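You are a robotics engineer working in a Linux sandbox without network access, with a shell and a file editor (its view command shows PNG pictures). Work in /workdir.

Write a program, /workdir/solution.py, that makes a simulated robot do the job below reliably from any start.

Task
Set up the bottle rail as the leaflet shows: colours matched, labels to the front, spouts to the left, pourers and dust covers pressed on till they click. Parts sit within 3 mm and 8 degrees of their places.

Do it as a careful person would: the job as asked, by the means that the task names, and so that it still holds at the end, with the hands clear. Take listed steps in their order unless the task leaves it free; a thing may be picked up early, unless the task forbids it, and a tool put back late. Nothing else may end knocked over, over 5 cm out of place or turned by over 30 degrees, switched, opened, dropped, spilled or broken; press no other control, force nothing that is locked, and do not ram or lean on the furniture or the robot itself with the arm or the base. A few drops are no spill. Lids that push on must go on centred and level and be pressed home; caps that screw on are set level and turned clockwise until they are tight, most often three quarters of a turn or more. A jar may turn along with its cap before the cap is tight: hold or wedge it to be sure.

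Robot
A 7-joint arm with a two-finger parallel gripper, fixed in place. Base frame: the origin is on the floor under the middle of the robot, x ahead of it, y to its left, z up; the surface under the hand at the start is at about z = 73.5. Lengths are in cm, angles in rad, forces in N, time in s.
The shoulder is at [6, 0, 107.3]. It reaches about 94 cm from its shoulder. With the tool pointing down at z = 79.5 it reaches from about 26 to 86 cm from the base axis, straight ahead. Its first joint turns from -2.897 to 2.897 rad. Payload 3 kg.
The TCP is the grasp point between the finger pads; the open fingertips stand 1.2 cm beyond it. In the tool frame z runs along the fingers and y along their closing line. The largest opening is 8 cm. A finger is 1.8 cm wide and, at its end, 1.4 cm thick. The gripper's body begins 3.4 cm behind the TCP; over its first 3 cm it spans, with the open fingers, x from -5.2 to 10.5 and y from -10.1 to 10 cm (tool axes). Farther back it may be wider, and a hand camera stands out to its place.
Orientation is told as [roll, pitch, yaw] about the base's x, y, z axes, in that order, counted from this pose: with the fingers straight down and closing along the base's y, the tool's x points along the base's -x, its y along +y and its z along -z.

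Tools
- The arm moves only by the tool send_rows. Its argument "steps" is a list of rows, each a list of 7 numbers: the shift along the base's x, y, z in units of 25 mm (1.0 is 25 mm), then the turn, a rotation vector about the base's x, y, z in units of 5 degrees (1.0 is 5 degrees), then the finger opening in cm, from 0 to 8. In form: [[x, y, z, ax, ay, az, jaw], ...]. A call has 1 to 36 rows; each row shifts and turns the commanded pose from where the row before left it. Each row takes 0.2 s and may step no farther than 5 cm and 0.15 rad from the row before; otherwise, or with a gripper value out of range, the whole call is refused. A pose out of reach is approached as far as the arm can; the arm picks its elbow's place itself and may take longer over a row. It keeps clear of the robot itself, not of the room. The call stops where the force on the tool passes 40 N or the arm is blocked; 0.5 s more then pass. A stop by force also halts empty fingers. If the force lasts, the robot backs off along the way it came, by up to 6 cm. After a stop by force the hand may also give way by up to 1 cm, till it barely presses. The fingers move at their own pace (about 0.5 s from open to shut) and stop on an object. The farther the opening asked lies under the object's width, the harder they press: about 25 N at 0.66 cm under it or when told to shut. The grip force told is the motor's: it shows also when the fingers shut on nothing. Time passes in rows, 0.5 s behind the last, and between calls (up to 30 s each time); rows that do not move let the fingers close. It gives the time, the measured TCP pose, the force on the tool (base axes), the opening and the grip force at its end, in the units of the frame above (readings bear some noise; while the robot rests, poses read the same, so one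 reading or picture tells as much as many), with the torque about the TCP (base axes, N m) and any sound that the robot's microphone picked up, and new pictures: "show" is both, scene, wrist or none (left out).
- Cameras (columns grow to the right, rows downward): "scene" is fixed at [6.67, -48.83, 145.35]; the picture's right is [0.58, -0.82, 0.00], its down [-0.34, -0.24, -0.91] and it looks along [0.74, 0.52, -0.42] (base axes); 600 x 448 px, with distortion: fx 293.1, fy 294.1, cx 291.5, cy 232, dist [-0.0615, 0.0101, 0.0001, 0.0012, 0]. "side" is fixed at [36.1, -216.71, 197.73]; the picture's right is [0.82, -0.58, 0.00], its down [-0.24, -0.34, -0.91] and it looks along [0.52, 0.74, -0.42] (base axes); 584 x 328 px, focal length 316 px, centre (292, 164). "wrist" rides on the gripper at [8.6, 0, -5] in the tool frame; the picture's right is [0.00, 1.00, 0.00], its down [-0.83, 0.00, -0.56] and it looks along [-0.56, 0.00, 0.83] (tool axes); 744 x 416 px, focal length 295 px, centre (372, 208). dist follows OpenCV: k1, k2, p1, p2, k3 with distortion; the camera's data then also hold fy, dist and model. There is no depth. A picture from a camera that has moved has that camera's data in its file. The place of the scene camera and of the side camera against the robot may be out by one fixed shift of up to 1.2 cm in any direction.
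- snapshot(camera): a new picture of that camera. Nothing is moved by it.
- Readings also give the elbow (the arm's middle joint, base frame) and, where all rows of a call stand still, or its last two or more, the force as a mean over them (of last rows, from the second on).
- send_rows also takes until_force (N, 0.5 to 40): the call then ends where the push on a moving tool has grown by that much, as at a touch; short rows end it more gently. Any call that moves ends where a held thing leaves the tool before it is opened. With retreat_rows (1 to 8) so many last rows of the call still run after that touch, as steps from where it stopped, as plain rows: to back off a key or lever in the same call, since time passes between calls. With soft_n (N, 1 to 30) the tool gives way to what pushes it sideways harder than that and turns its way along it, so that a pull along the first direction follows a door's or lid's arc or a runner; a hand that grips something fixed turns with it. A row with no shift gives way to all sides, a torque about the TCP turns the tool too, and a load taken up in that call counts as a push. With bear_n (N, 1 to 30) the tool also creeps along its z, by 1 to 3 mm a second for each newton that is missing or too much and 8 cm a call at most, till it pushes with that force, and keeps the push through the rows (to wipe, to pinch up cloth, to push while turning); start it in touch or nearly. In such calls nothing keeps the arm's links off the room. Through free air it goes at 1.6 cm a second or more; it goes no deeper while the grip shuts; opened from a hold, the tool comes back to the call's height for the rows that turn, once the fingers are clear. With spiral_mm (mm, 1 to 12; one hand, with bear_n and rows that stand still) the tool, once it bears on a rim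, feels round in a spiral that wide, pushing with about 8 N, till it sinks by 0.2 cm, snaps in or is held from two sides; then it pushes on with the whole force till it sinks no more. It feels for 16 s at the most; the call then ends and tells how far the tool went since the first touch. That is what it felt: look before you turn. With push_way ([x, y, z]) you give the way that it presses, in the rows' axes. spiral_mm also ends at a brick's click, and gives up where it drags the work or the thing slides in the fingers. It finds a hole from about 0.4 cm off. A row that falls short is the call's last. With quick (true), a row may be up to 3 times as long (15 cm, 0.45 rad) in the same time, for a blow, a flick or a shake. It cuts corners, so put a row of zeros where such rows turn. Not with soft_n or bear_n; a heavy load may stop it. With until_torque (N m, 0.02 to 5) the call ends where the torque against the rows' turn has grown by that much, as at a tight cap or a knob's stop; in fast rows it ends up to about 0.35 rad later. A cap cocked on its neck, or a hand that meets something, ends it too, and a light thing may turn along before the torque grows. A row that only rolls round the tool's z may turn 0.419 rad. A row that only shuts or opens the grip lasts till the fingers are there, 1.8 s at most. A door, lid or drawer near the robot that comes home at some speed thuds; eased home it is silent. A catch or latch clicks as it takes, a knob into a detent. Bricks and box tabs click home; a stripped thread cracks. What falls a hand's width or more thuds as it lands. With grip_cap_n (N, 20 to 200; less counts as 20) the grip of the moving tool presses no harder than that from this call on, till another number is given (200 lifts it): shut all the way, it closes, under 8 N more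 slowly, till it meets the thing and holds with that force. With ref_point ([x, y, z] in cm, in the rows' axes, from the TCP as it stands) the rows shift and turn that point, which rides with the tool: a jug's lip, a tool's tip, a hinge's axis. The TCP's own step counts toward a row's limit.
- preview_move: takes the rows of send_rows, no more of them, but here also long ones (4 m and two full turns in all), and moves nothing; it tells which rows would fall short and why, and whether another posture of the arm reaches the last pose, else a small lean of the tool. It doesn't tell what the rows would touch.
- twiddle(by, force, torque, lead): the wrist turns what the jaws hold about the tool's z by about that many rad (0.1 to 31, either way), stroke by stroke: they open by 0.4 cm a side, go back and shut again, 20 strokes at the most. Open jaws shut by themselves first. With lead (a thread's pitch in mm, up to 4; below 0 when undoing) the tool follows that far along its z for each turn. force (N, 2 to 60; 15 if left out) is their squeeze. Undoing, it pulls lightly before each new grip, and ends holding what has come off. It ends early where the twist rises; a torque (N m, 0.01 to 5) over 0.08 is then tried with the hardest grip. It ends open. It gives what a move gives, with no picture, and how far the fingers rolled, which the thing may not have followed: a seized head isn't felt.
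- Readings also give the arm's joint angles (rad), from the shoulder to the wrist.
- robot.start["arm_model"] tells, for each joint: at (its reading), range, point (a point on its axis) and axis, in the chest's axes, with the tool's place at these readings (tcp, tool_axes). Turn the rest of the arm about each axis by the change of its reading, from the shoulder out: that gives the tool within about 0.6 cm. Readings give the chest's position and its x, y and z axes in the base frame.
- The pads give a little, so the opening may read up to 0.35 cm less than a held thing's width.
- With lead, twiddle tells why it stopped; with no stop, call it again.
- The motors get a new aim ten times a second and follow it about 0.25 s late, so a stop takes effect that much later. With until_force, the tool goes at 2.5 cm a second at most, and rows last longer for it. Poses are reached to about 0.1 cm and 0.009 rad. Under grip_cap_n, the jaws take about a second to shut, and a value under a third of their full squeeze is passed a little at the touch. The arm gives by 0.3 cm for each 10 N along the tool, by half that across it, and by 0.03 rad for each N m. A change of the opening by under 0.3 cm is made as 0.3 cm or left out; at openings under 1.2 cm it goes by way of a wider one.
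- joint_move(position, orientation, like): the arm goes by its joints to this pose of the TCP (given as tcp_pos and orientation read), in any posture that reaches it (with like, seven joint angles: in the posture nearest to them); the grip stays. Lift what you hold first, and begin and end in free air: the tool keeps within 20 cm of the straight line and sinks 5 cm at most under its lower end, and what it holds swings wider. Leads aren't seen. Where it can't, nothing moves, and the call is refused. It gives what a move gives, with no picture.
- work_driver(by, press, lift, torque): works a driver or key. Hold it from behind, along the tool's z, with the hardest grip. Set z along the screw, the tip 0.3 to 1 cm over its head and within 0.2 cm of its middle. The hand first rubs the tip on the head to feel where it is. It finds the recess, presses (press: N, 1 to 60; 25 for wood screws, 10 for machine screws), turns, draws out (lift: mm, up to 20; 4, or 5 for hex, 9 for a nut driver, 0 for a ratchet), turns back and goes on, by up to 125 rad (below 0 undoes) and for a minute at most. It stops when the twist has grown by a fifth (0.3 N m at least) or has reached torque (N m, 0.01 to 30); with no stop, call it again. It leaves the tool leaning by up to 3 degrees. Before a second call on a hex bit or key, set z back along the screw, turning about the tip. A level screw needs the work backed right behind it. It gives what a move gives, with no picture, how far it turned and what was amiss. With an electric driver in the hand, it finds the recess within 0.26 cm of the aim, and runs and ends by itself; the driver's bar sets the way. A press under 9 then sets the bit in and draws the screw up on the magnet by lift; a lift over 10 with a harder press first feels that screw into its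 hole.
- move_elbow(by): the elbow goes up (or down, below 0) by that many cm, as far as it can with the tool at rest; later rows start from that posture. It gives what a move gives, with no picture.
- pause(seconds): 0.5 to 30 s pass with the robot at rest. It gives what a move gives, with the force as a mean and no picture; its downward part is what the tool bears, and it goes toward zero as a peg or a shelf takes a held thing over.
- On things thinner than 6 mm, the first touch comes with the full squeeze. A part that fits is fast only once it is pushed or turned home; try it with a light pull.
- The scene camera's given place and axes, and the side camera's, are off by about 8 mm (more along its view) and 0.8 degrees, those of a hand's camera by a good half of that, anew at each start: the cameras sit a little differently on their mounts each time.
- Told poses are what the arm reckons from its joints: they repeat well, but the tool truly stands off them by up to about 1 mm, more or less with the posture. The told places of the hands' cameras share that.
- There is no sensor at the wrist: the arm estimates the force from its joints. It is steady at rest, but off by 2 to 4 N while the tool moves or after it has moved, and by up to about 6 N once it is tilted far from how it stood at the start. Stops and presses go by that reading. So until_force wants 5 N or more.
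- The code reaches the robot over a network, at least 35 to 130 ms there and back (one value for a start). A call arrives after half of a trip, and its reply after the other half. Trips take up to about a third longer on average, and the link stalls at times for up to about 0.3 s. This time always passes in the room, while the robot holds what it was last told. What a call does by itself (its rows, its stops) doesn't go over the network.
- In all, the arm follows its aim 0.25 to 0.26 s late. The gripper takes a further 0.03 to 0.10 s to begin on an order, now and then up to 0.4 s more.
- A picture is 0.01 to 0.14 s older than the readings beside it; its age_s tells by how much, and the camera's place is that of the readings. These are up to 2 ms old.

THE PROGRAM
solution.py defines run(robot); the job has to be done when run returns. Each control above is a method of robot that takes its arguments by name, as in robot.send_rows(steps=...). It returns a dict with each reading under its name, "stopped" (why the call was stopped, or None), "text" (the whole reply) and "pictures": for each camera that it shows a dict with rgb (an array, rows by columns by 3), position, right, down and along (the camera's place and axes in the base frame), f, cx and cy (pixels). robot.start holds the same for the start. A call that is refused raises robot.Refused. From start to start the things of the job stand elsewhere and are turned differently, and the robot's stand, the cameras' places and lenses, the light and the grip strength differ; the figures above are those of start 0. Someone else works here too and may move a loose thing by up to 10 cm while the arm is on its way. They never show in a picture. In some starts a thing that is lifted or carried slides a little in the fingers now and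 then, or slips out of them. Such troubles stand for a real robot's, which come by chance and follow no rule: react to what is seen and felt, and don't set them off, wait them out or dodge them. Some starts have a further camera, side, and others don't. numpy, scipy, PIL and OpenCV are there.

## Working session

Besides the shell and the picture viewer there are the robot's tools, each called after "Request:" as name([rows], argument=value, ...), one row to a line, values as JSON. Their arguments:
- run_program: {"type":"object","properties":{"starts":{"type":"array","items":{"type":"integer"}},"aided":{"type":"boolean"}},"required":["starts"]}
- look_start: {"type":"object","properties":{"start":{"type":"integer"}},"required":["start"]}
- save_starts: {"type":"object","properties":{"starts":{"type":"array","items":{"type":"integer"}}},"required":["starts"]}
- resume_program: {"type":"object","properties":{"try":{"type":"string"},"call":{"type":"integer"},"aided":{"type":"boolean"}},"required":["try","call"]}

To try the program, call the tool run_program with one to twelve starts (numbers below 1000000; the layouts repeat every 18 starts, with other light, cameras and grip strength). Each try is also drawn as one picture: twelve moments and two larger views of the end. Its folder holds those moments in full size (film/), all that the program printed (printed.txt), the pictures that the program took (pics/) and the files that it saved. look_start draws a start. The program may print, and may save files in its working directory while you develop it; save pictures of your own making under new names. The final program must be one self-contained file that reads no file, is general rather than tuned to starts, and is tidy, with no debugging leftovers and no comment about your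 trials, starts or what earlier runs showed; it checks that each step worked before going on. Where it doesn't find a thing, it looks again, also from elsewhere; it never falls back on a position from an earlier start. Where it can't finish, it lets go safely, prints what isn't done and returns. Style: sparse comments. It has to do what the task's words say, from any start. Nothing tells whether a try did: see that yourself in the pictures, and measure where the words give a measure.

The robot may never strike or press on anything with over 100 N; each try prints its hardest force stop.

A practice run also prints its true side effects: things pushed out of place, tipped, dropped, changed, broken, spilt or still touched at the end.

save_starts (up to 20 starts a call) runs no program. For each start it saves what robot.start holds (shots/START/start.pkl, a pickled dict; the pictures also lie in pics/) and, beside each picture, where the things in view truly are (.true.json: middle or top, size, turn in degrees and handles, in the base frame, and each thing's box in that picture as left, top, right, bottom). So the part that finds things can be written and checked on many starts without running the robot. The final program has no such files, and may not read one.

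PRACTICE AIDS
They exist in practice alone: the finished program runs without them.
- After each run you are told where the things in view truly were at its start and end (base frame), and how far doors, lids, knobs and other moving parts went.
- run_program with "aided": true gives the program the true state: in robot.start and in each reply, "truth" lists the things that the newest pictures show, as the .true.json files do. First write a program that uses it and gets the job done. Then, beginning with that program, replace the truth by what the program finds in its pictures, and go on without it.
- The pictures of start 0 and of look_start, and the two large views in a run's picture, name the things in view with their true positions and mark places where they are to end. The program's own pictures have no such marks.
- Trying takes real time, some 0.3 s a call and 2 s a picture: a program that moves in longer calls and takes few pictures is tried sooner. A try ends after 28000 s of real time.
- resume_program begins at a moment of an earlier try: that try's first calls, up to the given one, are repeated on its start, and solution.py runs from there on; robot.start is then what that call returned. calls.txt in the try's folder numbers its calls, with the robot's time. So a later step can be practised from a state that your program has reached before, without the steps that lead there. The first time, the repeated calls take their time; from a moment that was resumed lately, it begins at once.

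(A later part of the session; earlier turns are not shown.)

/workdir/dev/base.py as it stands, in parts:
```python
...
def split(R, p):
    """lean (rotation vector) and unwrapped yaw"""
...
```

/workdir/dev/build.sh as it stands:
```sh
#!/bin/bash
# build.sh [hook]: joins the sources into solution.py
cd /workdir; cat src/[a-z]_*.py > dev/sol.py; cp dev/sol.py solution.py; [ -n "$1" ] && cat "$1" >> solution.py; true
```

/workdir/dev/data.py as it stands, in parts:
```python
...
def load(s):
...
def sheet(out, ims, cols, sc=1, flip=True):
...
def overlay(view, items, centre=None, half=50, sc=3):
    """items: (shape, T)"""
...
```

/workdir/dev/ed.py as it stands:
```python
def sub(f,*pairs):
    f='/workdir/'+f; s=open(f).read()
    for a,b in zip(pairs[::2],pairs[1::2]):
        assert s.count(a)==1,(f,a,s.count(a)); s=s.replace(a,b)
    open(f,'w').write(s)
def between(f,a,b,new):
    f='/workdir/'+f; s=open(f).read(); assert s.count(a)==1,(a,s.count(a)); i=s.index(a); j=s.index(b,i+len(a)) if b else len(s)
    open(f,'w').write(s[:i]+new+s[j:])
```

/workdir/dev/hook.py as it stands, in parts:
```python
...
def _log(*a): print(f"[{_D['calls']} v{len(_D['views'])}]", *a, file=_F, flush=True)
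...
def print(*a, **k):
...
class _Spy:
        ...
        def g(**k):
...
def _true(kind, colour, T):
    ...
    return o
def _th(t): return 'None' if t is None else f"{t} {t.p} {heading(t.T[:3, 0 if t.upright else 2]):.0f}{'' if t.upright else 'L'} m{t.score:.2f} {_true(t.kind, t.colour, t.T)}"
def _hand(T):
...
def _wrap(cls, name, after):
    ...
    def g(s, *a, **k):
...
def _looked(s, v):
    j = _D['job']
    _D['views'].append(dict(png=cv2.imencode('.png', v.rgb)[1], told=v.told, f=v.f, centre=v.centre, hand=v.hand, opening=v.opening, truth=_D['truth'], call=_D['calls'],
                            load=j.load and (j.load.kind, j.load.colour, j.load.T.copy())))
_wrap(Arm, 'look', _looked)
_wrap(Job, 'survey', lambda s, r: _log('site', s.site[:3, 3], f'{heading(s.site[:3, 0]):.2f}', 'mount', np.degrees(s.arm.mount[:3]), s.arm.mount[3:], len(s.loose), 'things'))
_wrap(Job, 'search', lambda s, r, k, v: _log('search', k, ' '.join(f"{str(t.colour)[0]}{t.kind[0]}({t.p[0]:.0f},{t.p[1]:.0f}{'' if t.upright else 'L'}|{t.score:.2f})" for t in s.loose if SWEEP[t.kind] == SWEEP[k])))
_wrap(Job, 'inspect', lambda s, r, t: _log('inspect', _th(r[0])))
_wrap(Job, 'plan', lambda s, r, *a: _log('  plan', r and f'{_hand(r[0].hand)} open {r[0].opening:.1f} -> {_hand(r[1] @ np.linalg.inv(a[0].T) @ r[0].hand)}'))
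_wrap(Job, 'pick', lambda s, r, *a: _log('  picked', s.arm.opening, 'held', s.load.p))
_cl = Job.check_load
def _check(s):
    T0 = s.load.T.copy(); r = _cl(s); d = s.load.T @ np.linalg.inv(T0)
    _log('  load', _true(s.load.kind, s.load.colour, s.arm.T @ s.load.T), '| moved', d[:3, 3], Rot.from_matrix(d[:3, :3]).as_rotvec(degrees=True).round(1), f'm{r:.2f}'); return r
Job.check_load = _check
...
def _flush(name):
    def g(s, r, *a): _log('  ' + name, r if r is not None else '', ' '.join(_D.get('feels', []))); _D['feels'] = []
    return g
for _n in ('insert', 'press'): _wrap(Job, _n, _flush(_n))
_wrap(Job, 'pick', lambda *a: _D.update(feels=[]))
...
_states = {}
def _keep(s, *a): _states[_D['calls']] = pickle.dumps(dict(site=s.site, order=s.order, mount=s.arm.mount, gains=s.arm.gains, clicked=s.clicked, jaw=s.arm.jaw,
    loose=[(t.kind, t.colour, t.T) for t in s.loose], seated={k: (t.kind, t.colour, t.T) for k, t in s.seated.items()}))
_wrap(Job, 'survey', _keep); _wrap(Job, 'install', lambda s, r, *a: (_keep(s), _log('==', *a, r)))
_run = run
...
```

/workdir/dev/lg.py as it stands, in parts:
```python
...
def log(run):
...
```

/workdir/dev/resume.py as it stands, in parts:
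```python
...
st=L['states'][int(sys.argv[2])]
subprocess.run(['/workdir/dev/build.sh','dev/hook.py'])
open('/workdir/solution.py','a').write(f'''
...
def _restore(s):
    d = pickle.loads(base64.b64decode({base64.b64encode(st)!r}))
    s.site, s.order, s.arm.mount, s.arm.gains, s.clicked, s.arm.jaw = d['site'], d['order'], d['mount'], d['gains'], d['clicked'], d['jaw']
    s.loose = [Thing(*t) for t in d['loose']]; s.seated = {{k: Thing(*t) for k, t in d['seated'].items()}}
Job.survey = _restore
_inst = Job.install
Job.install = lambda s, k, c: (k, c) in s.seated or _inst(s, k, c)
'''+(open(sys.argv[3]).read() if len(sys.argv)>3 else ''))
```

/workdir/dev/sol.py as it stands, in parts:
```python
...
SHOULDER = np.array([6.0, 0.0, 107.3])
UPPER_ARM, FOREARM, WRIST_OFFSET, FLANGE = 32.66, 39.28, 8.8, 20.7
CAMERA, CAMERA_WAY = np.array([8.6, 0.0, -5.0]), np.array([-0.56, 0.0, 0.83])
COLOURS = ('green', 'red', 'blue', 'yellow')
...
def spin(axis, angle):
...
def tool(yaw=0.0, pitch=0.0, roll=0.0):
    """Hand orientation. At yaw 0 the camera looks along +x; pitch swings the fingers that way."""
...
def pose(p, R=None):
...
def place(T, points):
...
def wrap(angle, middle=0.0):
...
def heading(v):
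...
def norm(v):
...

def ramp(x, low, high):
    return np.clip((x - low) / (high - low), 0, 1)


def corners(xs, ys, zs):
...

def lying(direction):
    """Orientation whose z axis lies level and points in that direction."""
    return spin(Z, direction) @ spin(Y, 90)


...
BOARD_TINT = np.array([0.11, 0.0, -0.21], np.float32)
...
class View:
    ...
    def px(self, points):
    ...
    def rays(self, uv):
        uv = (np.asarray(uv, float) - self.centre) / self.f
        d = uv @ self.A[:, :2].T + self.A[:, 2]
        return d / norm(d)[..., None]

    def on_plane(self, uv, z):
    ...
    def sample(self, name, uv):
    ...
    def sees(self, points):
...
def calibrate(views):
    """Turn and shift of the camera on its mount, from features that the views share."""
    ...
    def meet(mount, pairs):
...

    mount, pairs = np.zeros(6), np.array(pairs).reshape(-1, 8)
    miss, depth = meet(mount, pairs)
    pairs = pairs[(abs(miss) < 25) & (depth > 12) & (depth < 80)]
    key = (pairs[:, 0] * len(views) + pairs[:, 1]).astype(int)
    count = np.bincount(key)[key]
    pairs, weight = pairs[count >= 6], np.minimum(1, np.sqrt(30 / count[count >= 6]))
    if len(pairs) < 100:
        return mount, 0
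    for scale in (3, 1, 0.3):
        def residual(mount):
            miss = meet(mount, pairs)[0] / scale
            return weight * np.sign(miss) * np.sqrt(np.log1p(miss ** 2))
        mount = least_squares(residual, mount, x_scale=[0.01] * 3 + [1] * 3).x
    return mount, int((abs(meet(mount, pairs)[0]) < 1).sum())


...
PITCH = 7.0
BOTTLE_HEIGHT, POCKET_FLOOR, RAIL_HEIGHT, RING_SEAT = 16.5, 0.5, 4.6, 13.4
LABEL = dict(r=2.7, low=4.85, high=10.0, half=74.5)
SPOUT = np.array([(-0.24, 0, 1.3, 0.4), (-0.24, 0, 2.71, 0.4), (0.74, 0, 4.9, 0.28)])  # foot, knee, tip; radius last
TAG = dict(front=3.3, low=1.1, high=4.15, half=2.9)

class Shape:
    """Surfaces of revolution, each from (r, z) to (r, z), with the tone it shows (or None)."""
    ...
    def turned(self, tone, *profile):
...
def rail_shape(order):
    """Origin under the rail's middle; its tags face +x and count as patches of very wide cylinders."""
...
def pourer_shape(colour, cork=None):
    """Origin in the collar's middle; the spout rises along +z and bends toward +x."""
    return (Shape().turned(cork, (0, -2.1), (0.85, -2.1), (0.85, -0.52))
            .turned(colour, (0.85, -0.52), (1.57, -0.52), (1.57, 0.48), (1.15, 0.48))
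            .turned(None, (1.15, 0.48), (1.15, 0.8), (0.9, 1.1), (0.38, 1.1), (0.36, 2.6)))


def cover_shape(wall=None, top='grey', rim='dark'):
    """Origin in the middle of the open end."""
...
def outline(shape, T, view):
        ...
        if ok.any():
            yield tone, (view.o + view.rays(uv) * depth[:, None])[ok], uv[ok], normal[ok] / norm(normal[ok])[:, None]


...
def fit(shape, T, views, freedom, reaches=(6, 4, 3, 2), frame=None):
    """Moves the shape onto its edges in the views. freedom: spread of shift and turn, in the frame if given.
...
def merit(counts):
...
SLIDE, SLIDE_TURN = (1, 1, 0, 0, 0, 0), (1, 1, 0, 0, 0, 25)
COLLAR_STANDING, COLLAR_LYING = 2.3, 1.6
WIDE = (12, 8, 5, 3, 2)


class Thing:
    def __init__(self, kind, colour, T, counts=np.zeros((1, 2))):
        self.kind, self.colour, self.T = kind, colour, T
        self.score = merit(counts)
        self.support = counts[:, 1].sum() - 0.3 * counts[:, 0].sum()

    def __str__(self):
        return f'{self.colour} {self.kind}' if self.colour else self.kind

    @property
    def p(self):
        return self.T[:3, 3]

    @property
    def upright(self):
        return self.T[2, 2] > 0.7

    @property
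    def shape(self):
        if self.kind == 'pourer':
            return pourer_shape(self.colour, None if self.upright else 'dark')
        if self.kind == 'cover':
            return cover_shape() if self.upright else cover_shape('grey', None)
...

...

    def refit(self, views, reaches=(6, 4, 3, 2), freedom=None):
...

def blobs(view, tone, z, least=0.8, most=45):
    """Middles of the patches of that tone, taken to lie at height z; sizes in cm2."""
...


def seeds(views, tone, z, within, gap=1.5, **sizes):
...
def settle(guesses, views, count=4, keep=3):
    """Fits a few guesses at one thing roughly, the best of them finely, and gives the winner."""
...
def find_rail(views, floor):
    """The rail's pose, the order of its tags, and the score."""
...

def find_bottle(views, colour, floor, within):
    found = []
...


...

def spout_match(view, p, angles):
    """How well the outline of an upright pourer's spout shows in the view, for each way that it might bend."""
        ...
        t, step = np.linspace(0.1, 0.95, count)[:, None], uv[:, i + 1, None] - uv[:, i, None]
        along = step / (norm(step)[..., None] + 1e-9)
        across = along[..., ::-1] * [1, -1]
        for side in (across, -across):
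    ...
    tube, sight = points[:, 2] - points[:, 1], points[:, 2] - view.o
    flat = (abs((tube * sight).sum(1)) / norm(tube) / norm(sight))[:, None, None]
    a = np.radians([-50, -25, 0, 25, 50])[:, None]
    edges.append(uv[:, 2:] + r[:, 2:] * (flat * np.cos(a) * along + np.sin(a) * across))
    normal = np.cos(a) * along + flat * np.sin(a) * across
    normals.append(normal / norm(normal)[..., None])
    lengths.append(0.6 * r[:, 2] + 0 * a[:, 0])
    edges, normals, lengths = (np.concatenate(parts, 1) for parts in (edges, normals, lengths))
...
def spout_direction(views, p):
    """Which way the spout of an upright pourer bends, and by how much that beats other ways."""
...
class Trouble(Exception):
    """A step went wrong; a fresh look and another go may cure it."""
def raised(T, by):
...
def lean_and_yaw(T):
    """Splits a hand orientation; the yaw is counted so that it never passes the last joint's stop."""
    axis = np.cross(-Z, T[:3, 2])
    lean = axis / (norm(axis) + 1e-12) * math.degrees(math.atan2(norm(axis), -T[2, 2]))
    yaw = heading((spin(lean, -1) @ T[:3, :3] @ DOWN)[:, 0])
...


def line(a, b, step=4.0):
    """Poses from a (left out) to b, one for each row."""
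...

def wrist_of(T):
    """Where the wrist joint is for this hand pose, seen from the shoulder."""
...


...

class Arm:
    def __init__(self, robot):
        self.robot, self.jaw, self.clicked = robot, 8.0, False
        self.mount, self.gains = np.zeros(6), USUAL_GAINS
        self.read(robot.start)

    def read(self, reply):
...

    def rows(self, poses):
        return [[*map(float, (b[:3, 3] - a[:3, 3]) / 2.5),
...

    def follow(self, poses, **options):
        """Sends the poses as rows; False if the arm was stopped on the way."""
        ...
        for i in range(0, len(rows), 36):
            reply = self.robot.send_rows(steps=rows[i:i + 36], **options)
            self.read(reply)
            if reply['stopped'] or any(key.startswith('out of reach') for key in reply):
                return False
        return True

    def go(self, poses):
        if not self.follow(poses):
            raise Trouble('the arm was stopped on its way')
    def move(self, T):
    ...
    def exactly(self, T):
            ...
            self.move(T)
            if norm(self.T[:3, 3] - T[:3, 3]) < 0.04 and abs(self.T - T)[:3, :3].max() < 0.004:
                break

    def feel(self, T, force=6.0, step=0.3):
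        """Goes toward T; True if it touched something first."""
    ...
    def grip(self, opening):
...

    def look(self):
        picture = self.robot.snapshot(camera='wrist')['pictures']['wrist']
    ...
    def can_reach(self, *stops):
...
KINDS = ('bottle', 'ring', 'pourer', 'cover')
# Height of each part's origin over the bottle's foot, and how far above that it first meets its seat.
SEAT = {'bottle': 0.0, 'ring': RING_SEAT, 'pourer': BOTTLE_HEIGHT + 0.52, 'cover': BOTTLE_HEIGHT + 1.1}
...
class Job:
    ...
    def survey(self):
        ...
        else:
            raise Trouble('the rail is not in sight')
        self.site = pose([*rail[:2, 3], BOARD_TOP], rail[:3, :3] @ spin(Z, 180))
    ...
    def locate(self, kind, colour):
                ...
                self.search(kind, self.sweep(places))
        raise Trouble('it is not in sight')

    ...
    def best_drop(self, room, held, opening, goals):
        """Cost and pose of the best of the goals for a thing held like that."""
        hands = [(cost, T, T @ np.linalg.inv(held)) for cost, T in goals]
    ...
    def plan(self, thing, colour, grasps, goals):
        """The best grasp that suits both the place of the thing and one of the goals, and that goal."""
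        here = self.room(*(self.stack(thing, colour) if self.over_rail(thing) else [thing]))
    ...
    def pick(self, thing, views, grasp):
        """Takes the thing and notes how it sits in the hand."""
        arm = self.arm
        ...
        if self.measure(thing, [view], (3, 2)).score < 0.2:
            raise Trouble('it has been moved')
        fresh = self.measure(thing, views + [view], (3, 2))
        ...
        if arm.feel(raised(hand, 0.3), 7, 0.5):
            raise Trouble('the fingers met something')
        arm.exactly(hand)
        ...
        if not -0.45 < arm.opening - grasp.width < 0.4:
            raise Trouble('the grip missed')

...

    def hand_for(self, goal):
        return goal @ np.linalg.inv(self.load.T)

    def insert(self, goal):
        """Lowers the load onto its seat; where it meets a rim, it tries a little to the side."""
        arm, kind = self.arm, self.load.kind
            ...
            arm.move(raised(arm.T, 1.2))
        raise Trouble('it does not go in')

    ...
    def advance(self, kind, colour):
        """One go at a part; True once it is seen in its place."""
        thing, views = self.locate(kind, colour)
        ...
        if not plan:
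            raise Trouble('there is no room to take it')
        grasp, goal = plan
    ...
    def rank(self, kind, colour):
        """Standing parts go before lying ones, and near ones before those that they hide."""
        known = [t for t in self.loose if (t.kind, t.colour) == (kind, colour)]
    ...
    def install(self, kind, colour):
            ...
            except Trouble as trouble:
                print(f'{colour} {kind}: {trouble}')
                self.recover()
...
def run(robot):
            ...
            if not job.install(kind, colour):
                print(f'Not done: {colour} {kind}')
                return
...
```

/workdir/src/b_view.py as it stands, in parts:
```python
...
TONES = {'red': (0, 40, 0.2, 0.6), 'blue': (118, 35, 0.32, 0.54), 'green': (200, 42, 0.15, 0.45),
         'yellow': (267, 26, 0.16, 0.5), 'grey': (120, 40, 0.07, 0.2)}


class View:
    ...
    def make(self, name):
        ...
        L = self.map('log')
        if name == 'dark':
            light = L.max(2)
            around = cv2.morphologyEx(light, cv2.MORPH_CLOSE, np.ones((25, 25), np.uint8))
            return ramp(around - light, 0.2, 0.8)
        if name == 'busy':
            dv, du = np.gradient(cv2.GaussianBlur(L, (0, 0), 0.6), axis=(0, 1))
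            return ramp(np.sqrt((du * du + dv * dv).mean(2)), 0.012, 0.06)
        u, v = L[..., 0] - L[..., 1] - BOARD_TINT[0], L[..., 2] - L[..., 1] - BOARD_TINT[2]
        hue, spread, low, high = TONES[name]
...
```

View /workdir/v/a.png

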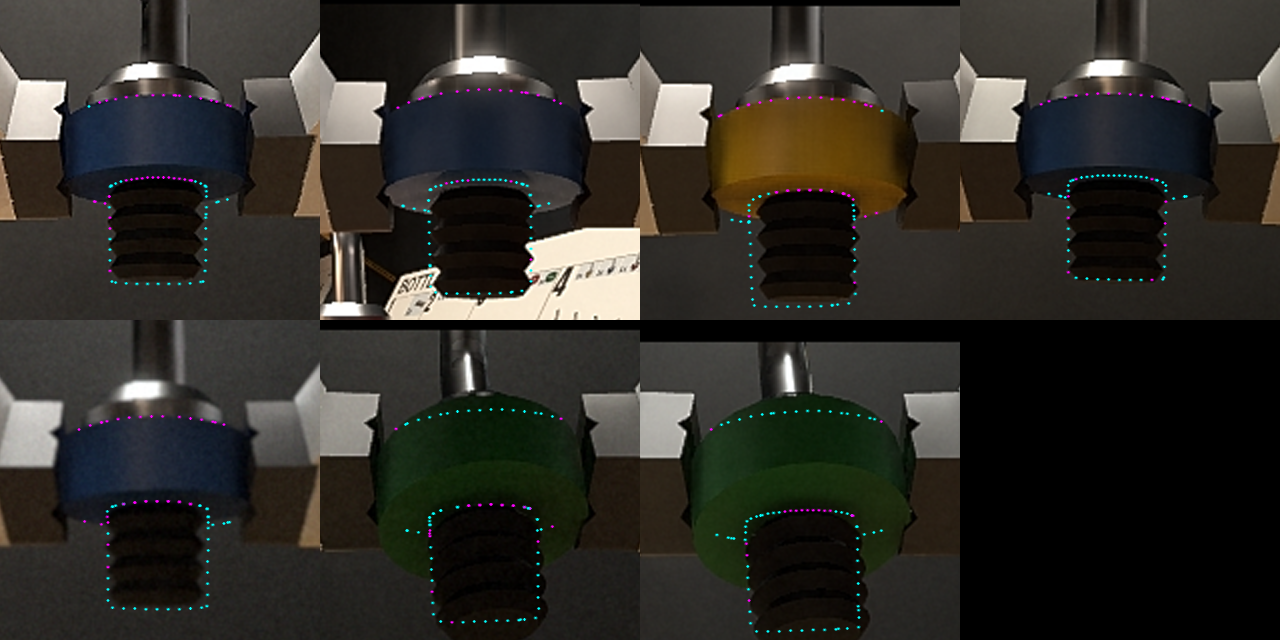

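```bash
cd /workdir/dev; python - <<'E'
from ed import *
sub('src/b_view.py', """        if name == 'dark':
            light = L.max(2)
            around = cv2.morphologyEx(light, cv2.MORPH_CLOSE, np.ones((25, 25), np.uint8))
            return ramp(around - light, 0.2, 0.8)
        if name == 'busy':
            dv, du = np.gradient(cv2.GaussianBlur(L, (0, 0), 0.6), axis=(0, 1))
            return ramp(np.sqrt((du * du + dv * dv).mean(2)), 0.012, 0.06)
""", """        if name in DARK_WIDTHS:
            light = L.max(2)
            around = cv2.morphologyEx(light, cv2.MORPH_CLOSE, np.ones((DARK_WIDTHS[name],) * 2, np.uint8))
            return ramp(around - light, 0.2, 0.8)
""", "'grey': (120, 40, 0.07, 0.2)}\n", "'grey': (120, 40, 0.07, 0.2)}\nDARK_WIDTHS = {'dark': 25, 'dark and near': 75}  # pixels\n")
E
./build.sh; cat > t5.py <<'E'
from lg import *
import pickle,os
if not os.path.exists('loads.pkl'):
    out=[]
    for run in ('015_start0','015_start9','017_start16','019_start4','019_start14','017_start13','017_start1','017_start5'):
        L,V=log(run); out+=[(run,i+1,v) for i,v in enumerate(V) if v.load]
    pickle.dump(out,open('loads.pkl','wb'))
D=pickle.load(open('loads.pkl','rb'))
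def shp(c,tone,r,end):
    return (Shape().turned(tone, (0, end), (r, end), (r, -0.52)).turned(c, (r, -0.52), (1.57, -0.52), (1.57, 0.48), (1.15, 0.48)).turned(None, (1.15, 0.48), (1.15, 0.8), (0.9, 1.1), (0.38, 1.1), (0.36, 2.6)))
for tone,r,end in (('dark',.85,-2.1),('dark and near',.85,-2.1),('dark and near',.8,-2.0),(None,.8,-2.0)):
  ims=[]; E=[]; print(tone,r,end)
  for run,i,v in D:
    k,c,H=v.load
    if k!='pourer': continue
    sh=shp(c,tone,r,end); T0=v.hand@H
    t=[t for t in v.truth if f'{c} pourer' in t['name']][0]
    res=[fit(sh,v.hand@pose(0,spin(Y,a))@H,[v],(0.3,0.08,0.3,3,3,3),(24,16)+WIDE,v.hand)+(a,) for a in ((0,12,-12,24,-24) if H[2,2]>-0.9 else (0,))]
    T,cn,a=max(res,key=lambda r:merit(r[1])-abs(r[2])/400)
    if H[2,2]>-0.9:
        print('  ',run,i,c,place(T,(0,0,1.5))-t['centre'],'tilt',t['tilt'],round(math.degrees(math.acos(T[2,2]))),'a',a,[f'{merit(r[1]):.2f}' for r in res]); ims.append(overlay(v,[(sh,T)],T0[:3,3],80,2))
    else: E.append([*(place(T,(0,0,1.5))-t['centre']),math.degrees(math.acos(T[2,2])),merit(cn)])
  E=np.array(E); print('   pinched: mean',E.mean(0),'sd',E.std(0),'min',E[:,-1].min().round(2))
  if r==.8 and tone: sheet('/workdir/v/a.png',ims,4,1)
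E
python t5.py
```

```text
dark 0.85 -2.1
   015_start0 114 blue [-0.18  0.04 -0.02] tilt 0 1 a 0 ['0.42', '0.42', '0.34', '0.27', '0.34']
   015_start9 105 blue [0.07 0.16 0.02] tilt 0 1 a 0 ['0.27', '0.29', '0.27', '0.20', '0.21']
   015_start9 123 yellow [-0.11  0.08 -0.16] tilt 1 1 a 0 ['0.42', '0.37', '0.16', '0.29', '0.27']
   017_start16 105 blue [-0.28 -0.07  0.24] tilt 1 12 a -12 ['0.25', '0.36', '0.39', '0.23', '0.27']
   019_start4 102 blue [-0.16 -0.1  -0.02] tilt 1 1 a 0 ['0.42', '0.39', '0.29', '0.24', '0.27']
   019_start14 113 green [-0.08 -0.14 -0.14] tilt 23 24 a 24 ['0.22', '0.22', '0.19', '0.30', '0.15']
   017_start13 129 green [-0.44 -0.09  0.4 ] tilt 24 2 a 0 ['0.20', '0.21', '0.15', '0.22', '0.15']
   pinched: mean [-0.   -0.03 -0.04  0.96  0.5 ] sd [0.04 0.08 0.08 0.67 0.05] min 0.33
dark and near 0.85 -2.1
   015_start0 114 blue [ 0.23  0.05 -0.23] tilt 0 12 a 12 ['0.35', '0.38', '0.33', '0.28', '0.29']
   015_start9 105 blue [ 0.    0.05 -0.06] tilt 0 1 a 0 ['0.31', '0.20', '0.24', '0.13', '0.21']
   015_start9 123 yellow [ 0.09  0.15 -0.01] tilt 1 2 a 0 ['0.39', '0.24', '0.29', '0.30', '0.22']
   017_start16 105 blue [-0.   -0.07 -0.01] tilt 1 1 a 0 ['0.35', '0.25', '0.19', '0.09', '0.30']
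   019_start4 102 blue [-0.03 -0.09  0.04] tilt 1 1 a 0 ['0.41', '0.18', '0.30', '0.19', '0.30']
   019_start14 113 green [ 0.14 -0.18 -0.02] tilt 23 24 a 24 ['0.27', '0.38', '0.16', '0.53', '0.12']
   017_start13 129 green [ 0.15 -0.2  -0.02] tilt 24 24 a 24 ['0.24', '0.34', '0.18', '0.58', '0.11']
   pinched: mean [-0.   -0.02  0.01  0.89  0.4 ] sd [0.04 0.09 0.13 0.58 0.08] min 0.23
dark and near 0.8 -2.0
   015_start0 114 blue [-0.16  0.05 -0.  ] tilt 0 1 a 0 ['0.63', '0.40', '0.27', '0.24', '0.28']
   015_start9 105 blue [-0.06 -0.07 -0.16] tilt 0 2 a 0 ['0.38', '0.30', '0.25', '0.12', '0.19']
   015_start9 123 yellow [-0.03  0.09 -0.11] tilt 1 2 a 0 ['0.58', '0.42', '0.27', '0.29', '0.23']
   017_start16 105 blue [-0.15 -0.06 -0.1 ] tilt 1 1 a 0 ['0.55', '0.37', '0.27', '0.22', '0.26']
   019_start4 102 blue [-0.15 -0.09 -0.04] tilt 1 1 a 0 ['0.61', '0.38', '0.25', '0.22', '0.28']
   019_start14 113 green [-0.03 -0.14 -0.12] tilt 23 24 a 24 ['0.20', '0.40', '0.17', '0.48', '0.13']
   017_start13 129 green [-0.06 -0.13 -0.12] tilt 24 25 a 24 ['0.17', '0.33', '0.23', '0.49', '0.13']
   pinched: mean [-0.   -0.03  0.01  0.79  0.46] sd [0.04 0.08 0.13 0.51 0.11] min 0.23
None 0.8 -2.0
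   015_start0 114 blue [-0.11  0.05  0.01] tilt 0 1 a 0 ['0.61', '0.38', '0.22', '0.23', '0.20']
   015_start9 105 blue [-0.15 -0.2   0.19] tilt 0 12 a -12 ['0.36', '0.25', '0.41', '0.14', '0.31']
   015_start9 123 yellow [-0.03  0.09 -0.13] tilt 1 1 a 0 ['0.57', '0.38', '0.17', '0.28', '0.19']
   017_start16 105 blue [-0.03 -0.08 -0.03] tilt 1 1 a 0 ['0.46', '0.36', '0.43', '0.20', '0.22']
   019_start4 102 blue [-0.1  -0.09  0.  ] tilt 1 1 a 0 ['0.56', '0.34', '0.30', '0.24', '0.20']
   019_start14 113 green [ 0.02 -0.16 -0.09] tilt 23 24 a 24 ['0.18', '0.21', '0.11', '0.44', '0.08']
   017_start13 129 green [-0.05 -0.15 -0.12] tilt 24 25 a 24 ['0.17', '0.25', '0.12', '0.47', '0.09']
   pinched: mean [ 0.   -0.02  0.04  0.81  0.48] sd [0.04 0.09 0.16 0.61 0.08] min 0.31
```

```bash
cd /workdir/dev; cat > t6.py <<'E'
from lg import *
import re
N=dict(green='gin',red='rum',blue='vodka',yellow='tequila')
E=[]; A={}
for run in ('015_start0','015_start9','017_start16','019_start4','019_start14','017_start13','017_start1','017_start5'):
    L,V=log(run); site=L['site']; true_site=np.array([71.8+round(site[0,3]-71.8),19+round(site[1,3]-19)]); rail=site@pose(0,spin(Z,180))
    lines=open(f'/workdir/runs/{run}/log.txt').read().split('\n'); o=[]
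    for l in lines:
        m=re.match(r'\[\d+ v(\d+)\] inspect (\w+) bottle \[\s*(\S+)\s+(\S+)\s+(\S+)\s*\] (-?\d+)',l)
        if m and abs(float(m[3])-site[0,3])<1 and abs(float(m[4])-site[1,3])<12:
            i=int(m[1]); vs=V[i-2:i]; c=m[2]
            b=Thing('bottle',c,pose([float(m[k]) for k in (3,4,5)],spin(Z,float(m[6])))).refit(vs,WIDE,(1,1,.5,0,0,25))
            r,cn=fit(rail_shape(COLOURS),rail,vs,(0.3,0.3,0.3,0,0,0),(5,3,2))
            t=[t for t in vs[-1].truth if N[c] in t['name']][0]; true=np.array(t['centre'][:2])-true_site
            E.append([*(b.p[:2]-site[:2,3]-true),*(b.p[:2]-r[:2,3]-true),b.p[2]-r[2,3]-.5,b.p[2]-74.9,merit(cn)])
        m=re.match(r'\[\d+ v(\d+)\] inspect (?:(\w+) )?(pourer|cover|ring) \[\s*(\S+)\s+(\S+)\s+(\S+)\s*\]',l)
        if m and float(m[6])>80:
            i=int(m[1]); vs=V[i-(3 if m[3]=='pourer' else 1):i]
            for k,c in enumerate(COLOURS):
                p=np.array([*(true_site+[0,(1.5-k)*7]),74.4+.5])
                if norm(p[:2]-[float(m[4]),float(m[5])])>8: continue
                for kind,zc in (('ring',88.3),('pourer',93.5),('cover',95.0)):
                    if (kind=='pourer')!=(m[3]=='pourer'): continue
                    there=any(norm(np.array(t['centre'])-[*p[:2],zc])<.6 and kind in t['name'] for t in vs[-1].truth)
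                    if there and kind!=m[3]: continue
                    th=Thing(kind,None if kind=='cover' else c,pose(p+SEAT[kind]*Z)).refit(vs,WIDE,(1,1,.5*(kind!='pourer'),0,0,0))
                    A.setdefault((kind,there),[]).append(th.score)
    print(run,'site err',site[:2,3]-true_site,round(site[2,3]-74.4,2),np.mean(E[-4:],0))
E=np.array(E); print(E.mean(0),E.std(0),abs(E).max(0))
for k,v in sorted(A.items()): print(k,len(v),np.percentile(v,[0,10,50,90,100]).round(2))
E
python t6.py
```

```text
015_start0 site err [0.   0.08] 0.02 [ 0.01 -0.01  0.04 -0.01  0.04  0.07  0.88]
015_start9 site err [-0.02 -0.16] 0.01 [0.07 0.03 0.08 0.01 0.03 0.04 0.86]
017_start16 site err [-0.26 -0.11] -0.05 [ 0.08  0.05  0.11 -0.    0.03  0.03  0.84]
019_start4 site err [-0.03  0.03] 0.02 [-0.01 -0.04  0.02 -0.03  0.09  0.1   0.82]
019_start14 site err [-0.12 -0.05] -0.04 [ 0.04  0.01  0.08 -0.01  0.04  0.05  0.88]
017_start13 site err [ 0.01 -0.13] -0.07 [ 0.07  0.03  0.08  0.01  0.05 -0.01  0.89]
017_start1 site err [ 0.01 -0.09] -0.1 [ 0.07  0.01  0.09 -0.    0.09 -0.02  0.82]
017_start5 site err [-0.03  0.03] -0.01 [ 0.08 -0.03  0.07 -0.03  0.08  0.07  0.85]
[ 0.05  0.01  0.07 -0.01  0.06  0.04  0.86] [0.04 0.04 0.03 0.03 0.03 0.04 0.04] [0.12 0.08 0.14 0.06 0.14 0.13 0.91]
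('cover', False) 98 [0.   0.01 0.06 0.12 0.22]
('cover', True) 46 [0.3  0.37 0.42 0.46 0.49]
('pourer', False) 49 [0.04 0.05 0.07 0.08 0.13]
('pourer', True) 105 [0.33 0.37 0.43 0.56 0.59]
('ring', False) 24 [0.   0.   0.   0.05 0.13]
('ring', True) 56 [0.46 0.52 0.6  0.65 0.68]
```

```bash
cd /workdir/dev; cp -r ../src ../src_v1; python - <<'E'
from ed import *
# ---- geometry
between('src/a_geom.py', 'def lying(direction):', None, '''def distance(a, b):
    """Shift and turn between two poses."""
    return norm(a[:3, 3] - b[:3, 3]), math.degrees(Rot.from_matrix(a[:3, :3].T @ b[:3, :3]).magnitude())


''')
sub('src/a_geom.py', '''def ramp(x''', '''def unit(v):
    return v / (norm(v)[..., None] + 1e-12)


def ramp(x''')
sub('src/b_view.py', '''        d = uv @ self.A[:, :2].T + self.A[:, 2]
        return d / norm(d)[..., None]
''', '''        return unit(uv @ self.A[:, :2].T + self.A[:, 2])
''', '''        return mount, 0
''', '''        return mount
''', '''    return mount, int((abs(meet(mount, pairs)[0]) < 1).sum())''', '''    return mount''')
sub('src/c_fit.py', 'TAG = dict(front=3.3, low=1.1, high=4.15, half=2.9)', 'TAG = dict(front=3.35, low=1.07, high=4.12, half=2.9)',
 'BOTTLE_HEIGHT, POCKET_FLOOR, RAIL_HEIGHT, RING_SEAT = 16.5, 0.5, 4.6, 13.4\n', '',
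 '''(0, -2.1), (0.85, -2.1), (0.85, -0.52))
            .turned(colour, (0.85, -0.52),''', '''(0, -2.03), (0.82, -2.03), (0.82, -0.52))
            .turned(colour, (0.82, -0.52),''',
 'normal[ok] / norm(normal[ok])[:, None]', 'unit(normal[ok])')
# ---- finding
sub('src/d_find.py', '''COLLAR_STANDING, COLLAR_LYING = 2.3, 1.6
WIDE = (12, 8, 5, 3, 2)
''', '''WIDE = (12, 8, 5, 3, 2)
# How each part can rest: the tilt of its axis, and the height of its origin.
RESTS = {'bottle': {0: 0.0}, 'ring': {0: 0.6, 90: 2.08}, 'pourer': {0: 2.3, 66: 1.64, 90: 1.6, 114: 1.64},
         'cover': {0: 0.0, 90: 1.52}}
''', '''        self.kind, self.colour, self.T = kind, colour, T
''', '''        self.kind, self.colour, self.T, self.sure = kind, colour, T, True
''', '''    def __str__(self):
        return f'{self.colour} {self.kind}' if self.colour else self.kind

''', '', '''    @property
    def upright(self):
        return self.T[2, 2] > 0.7
''', '''    @property
    def tilt(self):
        return math.degrees(math.atan2(norm(self.T[:2, 2]), self.T[2, 2]))

    @property
    def upright(self):
        return self.tilt < 45

    @property
    def direction(self):
        """Where its front faces or, if it lies, where its top points."""
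        return heading(self.T[:3, 0 if self.upright else 2])
''', '''def blobs(view''', '''def resting(kind, colour, ground, tilt=0, direction=0):
    return Thing(kind, colour, pose(ground + RESTS[kind][tilt] * Z, spin(Z, direction) @ spin(Y, tilt)))


def fallen(kind, colour, ground, directions=range(0, 360, 45)):
    return [resting(kind, colour, ground, tilt, a) for tilt in RESTS[kind] if tilt for a in directions]


def blobs(view''')
between('src/d_find.py', 'def find_bottle(', 'def spout_match(', '''def distinct(things, area):
    """The things that were seen well, best first, without those that overlap a better one."""
    kept = []
    for thing in sorted(things, key=lambda t: -t.score):
        if thing.score > 0.3 and area.holds(thing.p) and all(norm(thing.middle - t.middle) > 2.6 for t in kept):
            kept.append(thing)
    return kept


def find_bottles(views, colour, area):
    found = []
    for p in seeds(views, colour, area.level + 7.4, area.holds, gap=2.5, least=2):
        guesses = [resting('bottle', colour, area.under(p - 2.3 * spin(Z, a)[:, 0]), 0, a) for a in range(0, 360, 45)]
        found.append(settle(guesses, views, 5))
    return sorted((t for t in found if t.score > 0.3 and area.holds(t.p)), key=lambda t: -t.support)


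def find_rings_and_pourers(views, colour, area):
    found = []
    for p in seeds(views, colour, area.level + 1.4, area.holds):
        here = [settle([resting(kind, colour, area.under(p))], views) for kind in ('ring', 'pourer')]
        for kind, enough in (('pourer', 0.7), ('ring', 0.45)):
            if max(t.score for t in here) < enough:
                here.append(settle(fallen(kind, colour, area.under(p)), views))
        found += here
    return distinct(found, area)


def find_covers(views, area):
    found = [settle([resting('cover', None, area.under(p))], views)
             for p in seeds(views, 'grey', area.level + 4.6, area.holds, gap=1.0, least=2.5)]
    for p in seeds(views, 'grey', area.level + 2.0, area.holds, least=4):
        if all(norm(t.p - p) > 3 for t in found if t.score > 0.5):
            found.append(settle([resting('cover', None, area.under(p) - 2.8 * spin(Z, a)[:, 0], 90, a)
                                 for a in range(0, 360, 45)], views))
    return distinct(found, area)


''')
sub('src/d_find.py', '''        along = step / (norm(step)[..., None] + 1e-9)
''', '''        along = unit(step)
''', '''    normal = np.cos(a) * along + flat * np.sin(a) * across
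    normals.append(normal / norm(normal)[..., None])
''', '''    normals.append(unit(np.cos(a) * along + flat * np.sin(a) * across))
''', '''(abs((tube * sight).sum(1)) / norm(tube) / norm(sight))[:, None, None]''', '''abs((unit(tube) * unit(sight)).sum(1))[:, None, None]''')
# ---- arm
sub('src/e_arm.py', 'axis / (norm(axis) + 1e-12) * math', 'unit(axis) * math')
between('src/e_arm.py', 'def wrist_of(T):', 'class Arm:', '''def joints_of(T):
    """Flange, wrist and raised elbow for this hand pose, seen from the shoulder."""
    flange = T[:3, 3] - FLANGE * T[:3, 2] - SHOULDER
    wrist = flange - WRIST_OFFSET * unit(flange - (flange @ T[:3, 2]) * T[:3, 2])
    span, way = min(norm(wrist), STRETCH), unit(wrist)
    along = (UPPER_ARM ** 2 + span ** 2 - FOREARM ** 2) / (2 * span)
    return flange, wrist, along * way + math.sqrt(max(UPPER_ARM ** 2 - along ** 2, 0)) * unit(Z - way[2] * way)


def in_reach(T, spare=0.1):
    """Rough test of the arm's stretch and of the stops of its wrist joints."""
    _, wrist, elbow = joints_of(T)
    out, forearm = unit(wrist * [1, 1, 0]), wrist - elbow
    bend = math.degrees(math.atan2(forearm[2], forearm @ out) - math.atan2(T[2, 2], T[:3, 2] @ out))
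    return (22 < norm(wrist) < STRETCH - spare and bend > -14
            and -110 < lean_and_yaw(T)[1] - heading(T[:3, 3] - SHOULDER) < 198)


def drawn_in(T):
    """The pose, brought nearer to the robot if it would stretch the arm."""
    excess = norm(joints_of(T)[1]) - (STRETCH - 1.5)
    return pose(T[:3, 3] - 1.15 * max(excess, 0) * unit((T[:3, 3] - SHOULDER) * [1, 1, 0]), T[:3, :3])


''')
sub('src/a_geom.py', "CAMERA, CAMERA_WAY", "STRETCH = UPPER_ARM + FOREARM\nCAMERA, CAMERA_WAY")
sub('src/e_arm.py', '''        self.robot, self.jaw, self.clicked = robot, 8.0, False
''', '''        self.robot, self.jaw, self.clicked = robot, 8.0, False
        self.load = None  # the thing in the fingers, in the hand's frame
''', '''            reply = self.robot.send_rows(steps=rows[i:i + 36], **options)
            self.read(reply)
''', '''            try:
                reply = self.robot.send_rows(steps=rows[i:i + 36], **options)
            except self.robot.Refused as refusal:
                raise Trouble(f'a move was refused: {refusal}')
            self.read(reply)
            if self.load and self.empty:
                raise Trouble('it slipped out of the fingers')
''', '''    def rows(self, poses):''', '''    @property
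    def empty(self):
        return self.opening < 0.2

    def rows(self, poses):''', '''            if norm(self.T[:3, 3] - T[:3, 3]) < 0.04 and abs(self.T - T)[:3, :3].max() < 0.004:
''', '''            if np.less(distance(self.T, T), (0.04, 0.25)).all():
''', '''    def look(self):''', '''    def hand_for(self, goal):
        return goal @ np.linalg.inv(self.load.T)

    def look(self):''')
E
cat > ../src/f_plan.py <<'E'
# ---------------------------------------------------------------- room for the arm

# The work place in the rail's frame. A column is: middle x and y, half sizes x and y, radius round that, top.
BOARD = dict(middle=(-10.3, 0.0), half=(16.5, 43.0), thickness=0.9)
RAIL_TUB_BIN = np.array([(0, 0, 3.4, 14.1, 0, 4.7), (-11.2, 57.5, 15, 12, 0, 8.8), (-4.3, -53, 8.3, 8.3, 0, 8)])
RAIL_FOOT_AND_CLOTH = np.array([(0, 0, 5, 14, 0, 0.4), (-11.2, 59, 13, 10, 0, 16)])
HOLDERS = np.array([(x, y, 0, 0, 1.62, 1.8) for x, y in ((-20.8, 13), (-19.3, 20.5), (-19.3, 28), (-19.3, 35.5))])
LEAFLET = dict(foot=8.4, slope=0.6, top=26.0)
# Cylinders along each part's axis: from, to, radius.
BULK = {'bottle': ((0, 12.3, 2.7), (12.3, 16.5, 1.35)), 'ring': ((-0.6, 0.6, 2.1),),
        'pourer': ((-2.1, -0.5, 0.9), (-0.5, 0.6, 1.6), (0.6, 2.6, 0.5), (2.6, 5.1, 1.05)), 'cover': ((0, 5.1, 1.55),)}


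def over_board(points, margin=0.0):
    return (abs(points[..., :2] - BOARD['middle']) < np.add(BOARD['half'], margin)).all(-1)


class Area:
    """Where loose things may lie: on the board, and up to a margin beside it on the table."""

    def __init__(self, site, margin):
        self.into, self.level, self.margin = np.linalg.inv(site), site[2, 3], margin

    def holds(self, point):
        p = place(self.into, point)
        taken = (abs(p[:2] - RAIL_TUB_BIN[:, :2]) < RAIL_TUB_BIN[:, 2:4] + 0.4).all(1).any()
        return over_board(p, self.margin) and p[0] < LEAFLET['foot'] and not taken

    def under(self, point):
        return np.r_[point[:2], self.level - (0 if over_board(place(self.into, point)) else BOARD['thickness'])]


def balls(radius, xs, ys, zs):
    points = corners(xs, ys, zs)
    return np.c_[points, np.full(len(points), radius)]


HAND_BODY = np.concatenate([
    balls(1.0, (-0.95, 0.95), np.linspace(-8.4, 8.4, 17), (-4.4,)),
    balls(2.1, (0,), np.linspace(-8.1, 8.1, 11), (-6.3, -8.3)), balls(3.1, (0,), (-4, 0, 4), (-8.5,)),
    balls(1.0, (-4.3,), (-1.3, 0, 1.3), (-5.4, -7.1)),
    balls(1.0, (9.2,), (-1.3, 0, 1.3), (-5.7, -6.6)), balls(1.3, (7.3,), (-1, 1), (-7.1,)), balls(1.6, (4.5,), (0,), (-9,)),
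    balls(4.6, (0,), (0,), (-14,)), balls(3.2, (0,), (-6,), (-14,)), balls(6.0, (0,), (0,), (-19, -25))])
# Balls of the forearm: how far toward the elbow and to the left of the wrist, and radius.
FOREARM_BODY = np.array([(0, 0, 5.4), (0, 4, 5.4), (0, 8, 5.2), (7, 7.5, 4.2), (14, 6, 4.2), (20, 0, 6), (28, 0, 6)])


def thing_balls(kind, T):
    along = [(z, r) for low, high, r in BULK[kind] for inset in [min(0.6 * r, (high - low) / 2)]
             for z in np.linspace(low + inset, high - inset, math.ceil((high - low) / r))]
    return np.array([(*place(T, (0, 0, z)), r) for z, r in along])


def robot_balls(hand, opening, load=None):
    """The hand, its load and the forearm, the last for the ways in which the elbow may swing."""
    w = opening / 2
    finger = np.concatenate([balls(0.15, (-0.75, 0, 0.75), (w + 0.15, w + 0.72, w + 1.3), (1.05, 0)),
                             *(balls(1.0, (0,), (w + 0.9 + 0.5 * k,), (-0.7 - 0.85 * k,)) for k in range(4))])
    own = np.r_[finger, finger * [1, -1, 1, 1], HAND_BODY]
    parts = [np.c_[place(hand, own[:, :3]), own[:, 3]]] + ([thing_balls(load.kind, hand @ load.T)] if load else [])
    flange, wrist, elbow = joints_of(hand)
    forearm = wrist - flange + FOREARM_BODY[:, :2] @ [unit(elbow - wrist), unit(np.cross(hand[:3, 2], wrist - flange))]
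    swing = 1.1 * norm(np.cross(elbow, unit(wrist)))
    parts += [np.c_[SHOULDER + flange + forearm @ spin(hand[:3, 2], a), FOREARM_BODY[:, 2]] for a in (-swing, 0, swing)]
    return np.concatenate(parts)


class Room:
    """The furniture and the given things as obstacles."""

    def __init__(self, site, things):
        self.into = np.linalg.inv(site)
        columns = []
        for thing in things:
            T = self.into @ thing.T
            level = norm(T[:2, 2])
            for low, high, r in BULK[thing.kind]:
                for z in np.linspace(high, low, math.ceil((high - low) * level / 0.9 + 0.01)):
                    x, y, top = place(T, (0, 0, z))
                    columns.append((x, y, 0, 0, r, top + r * level))
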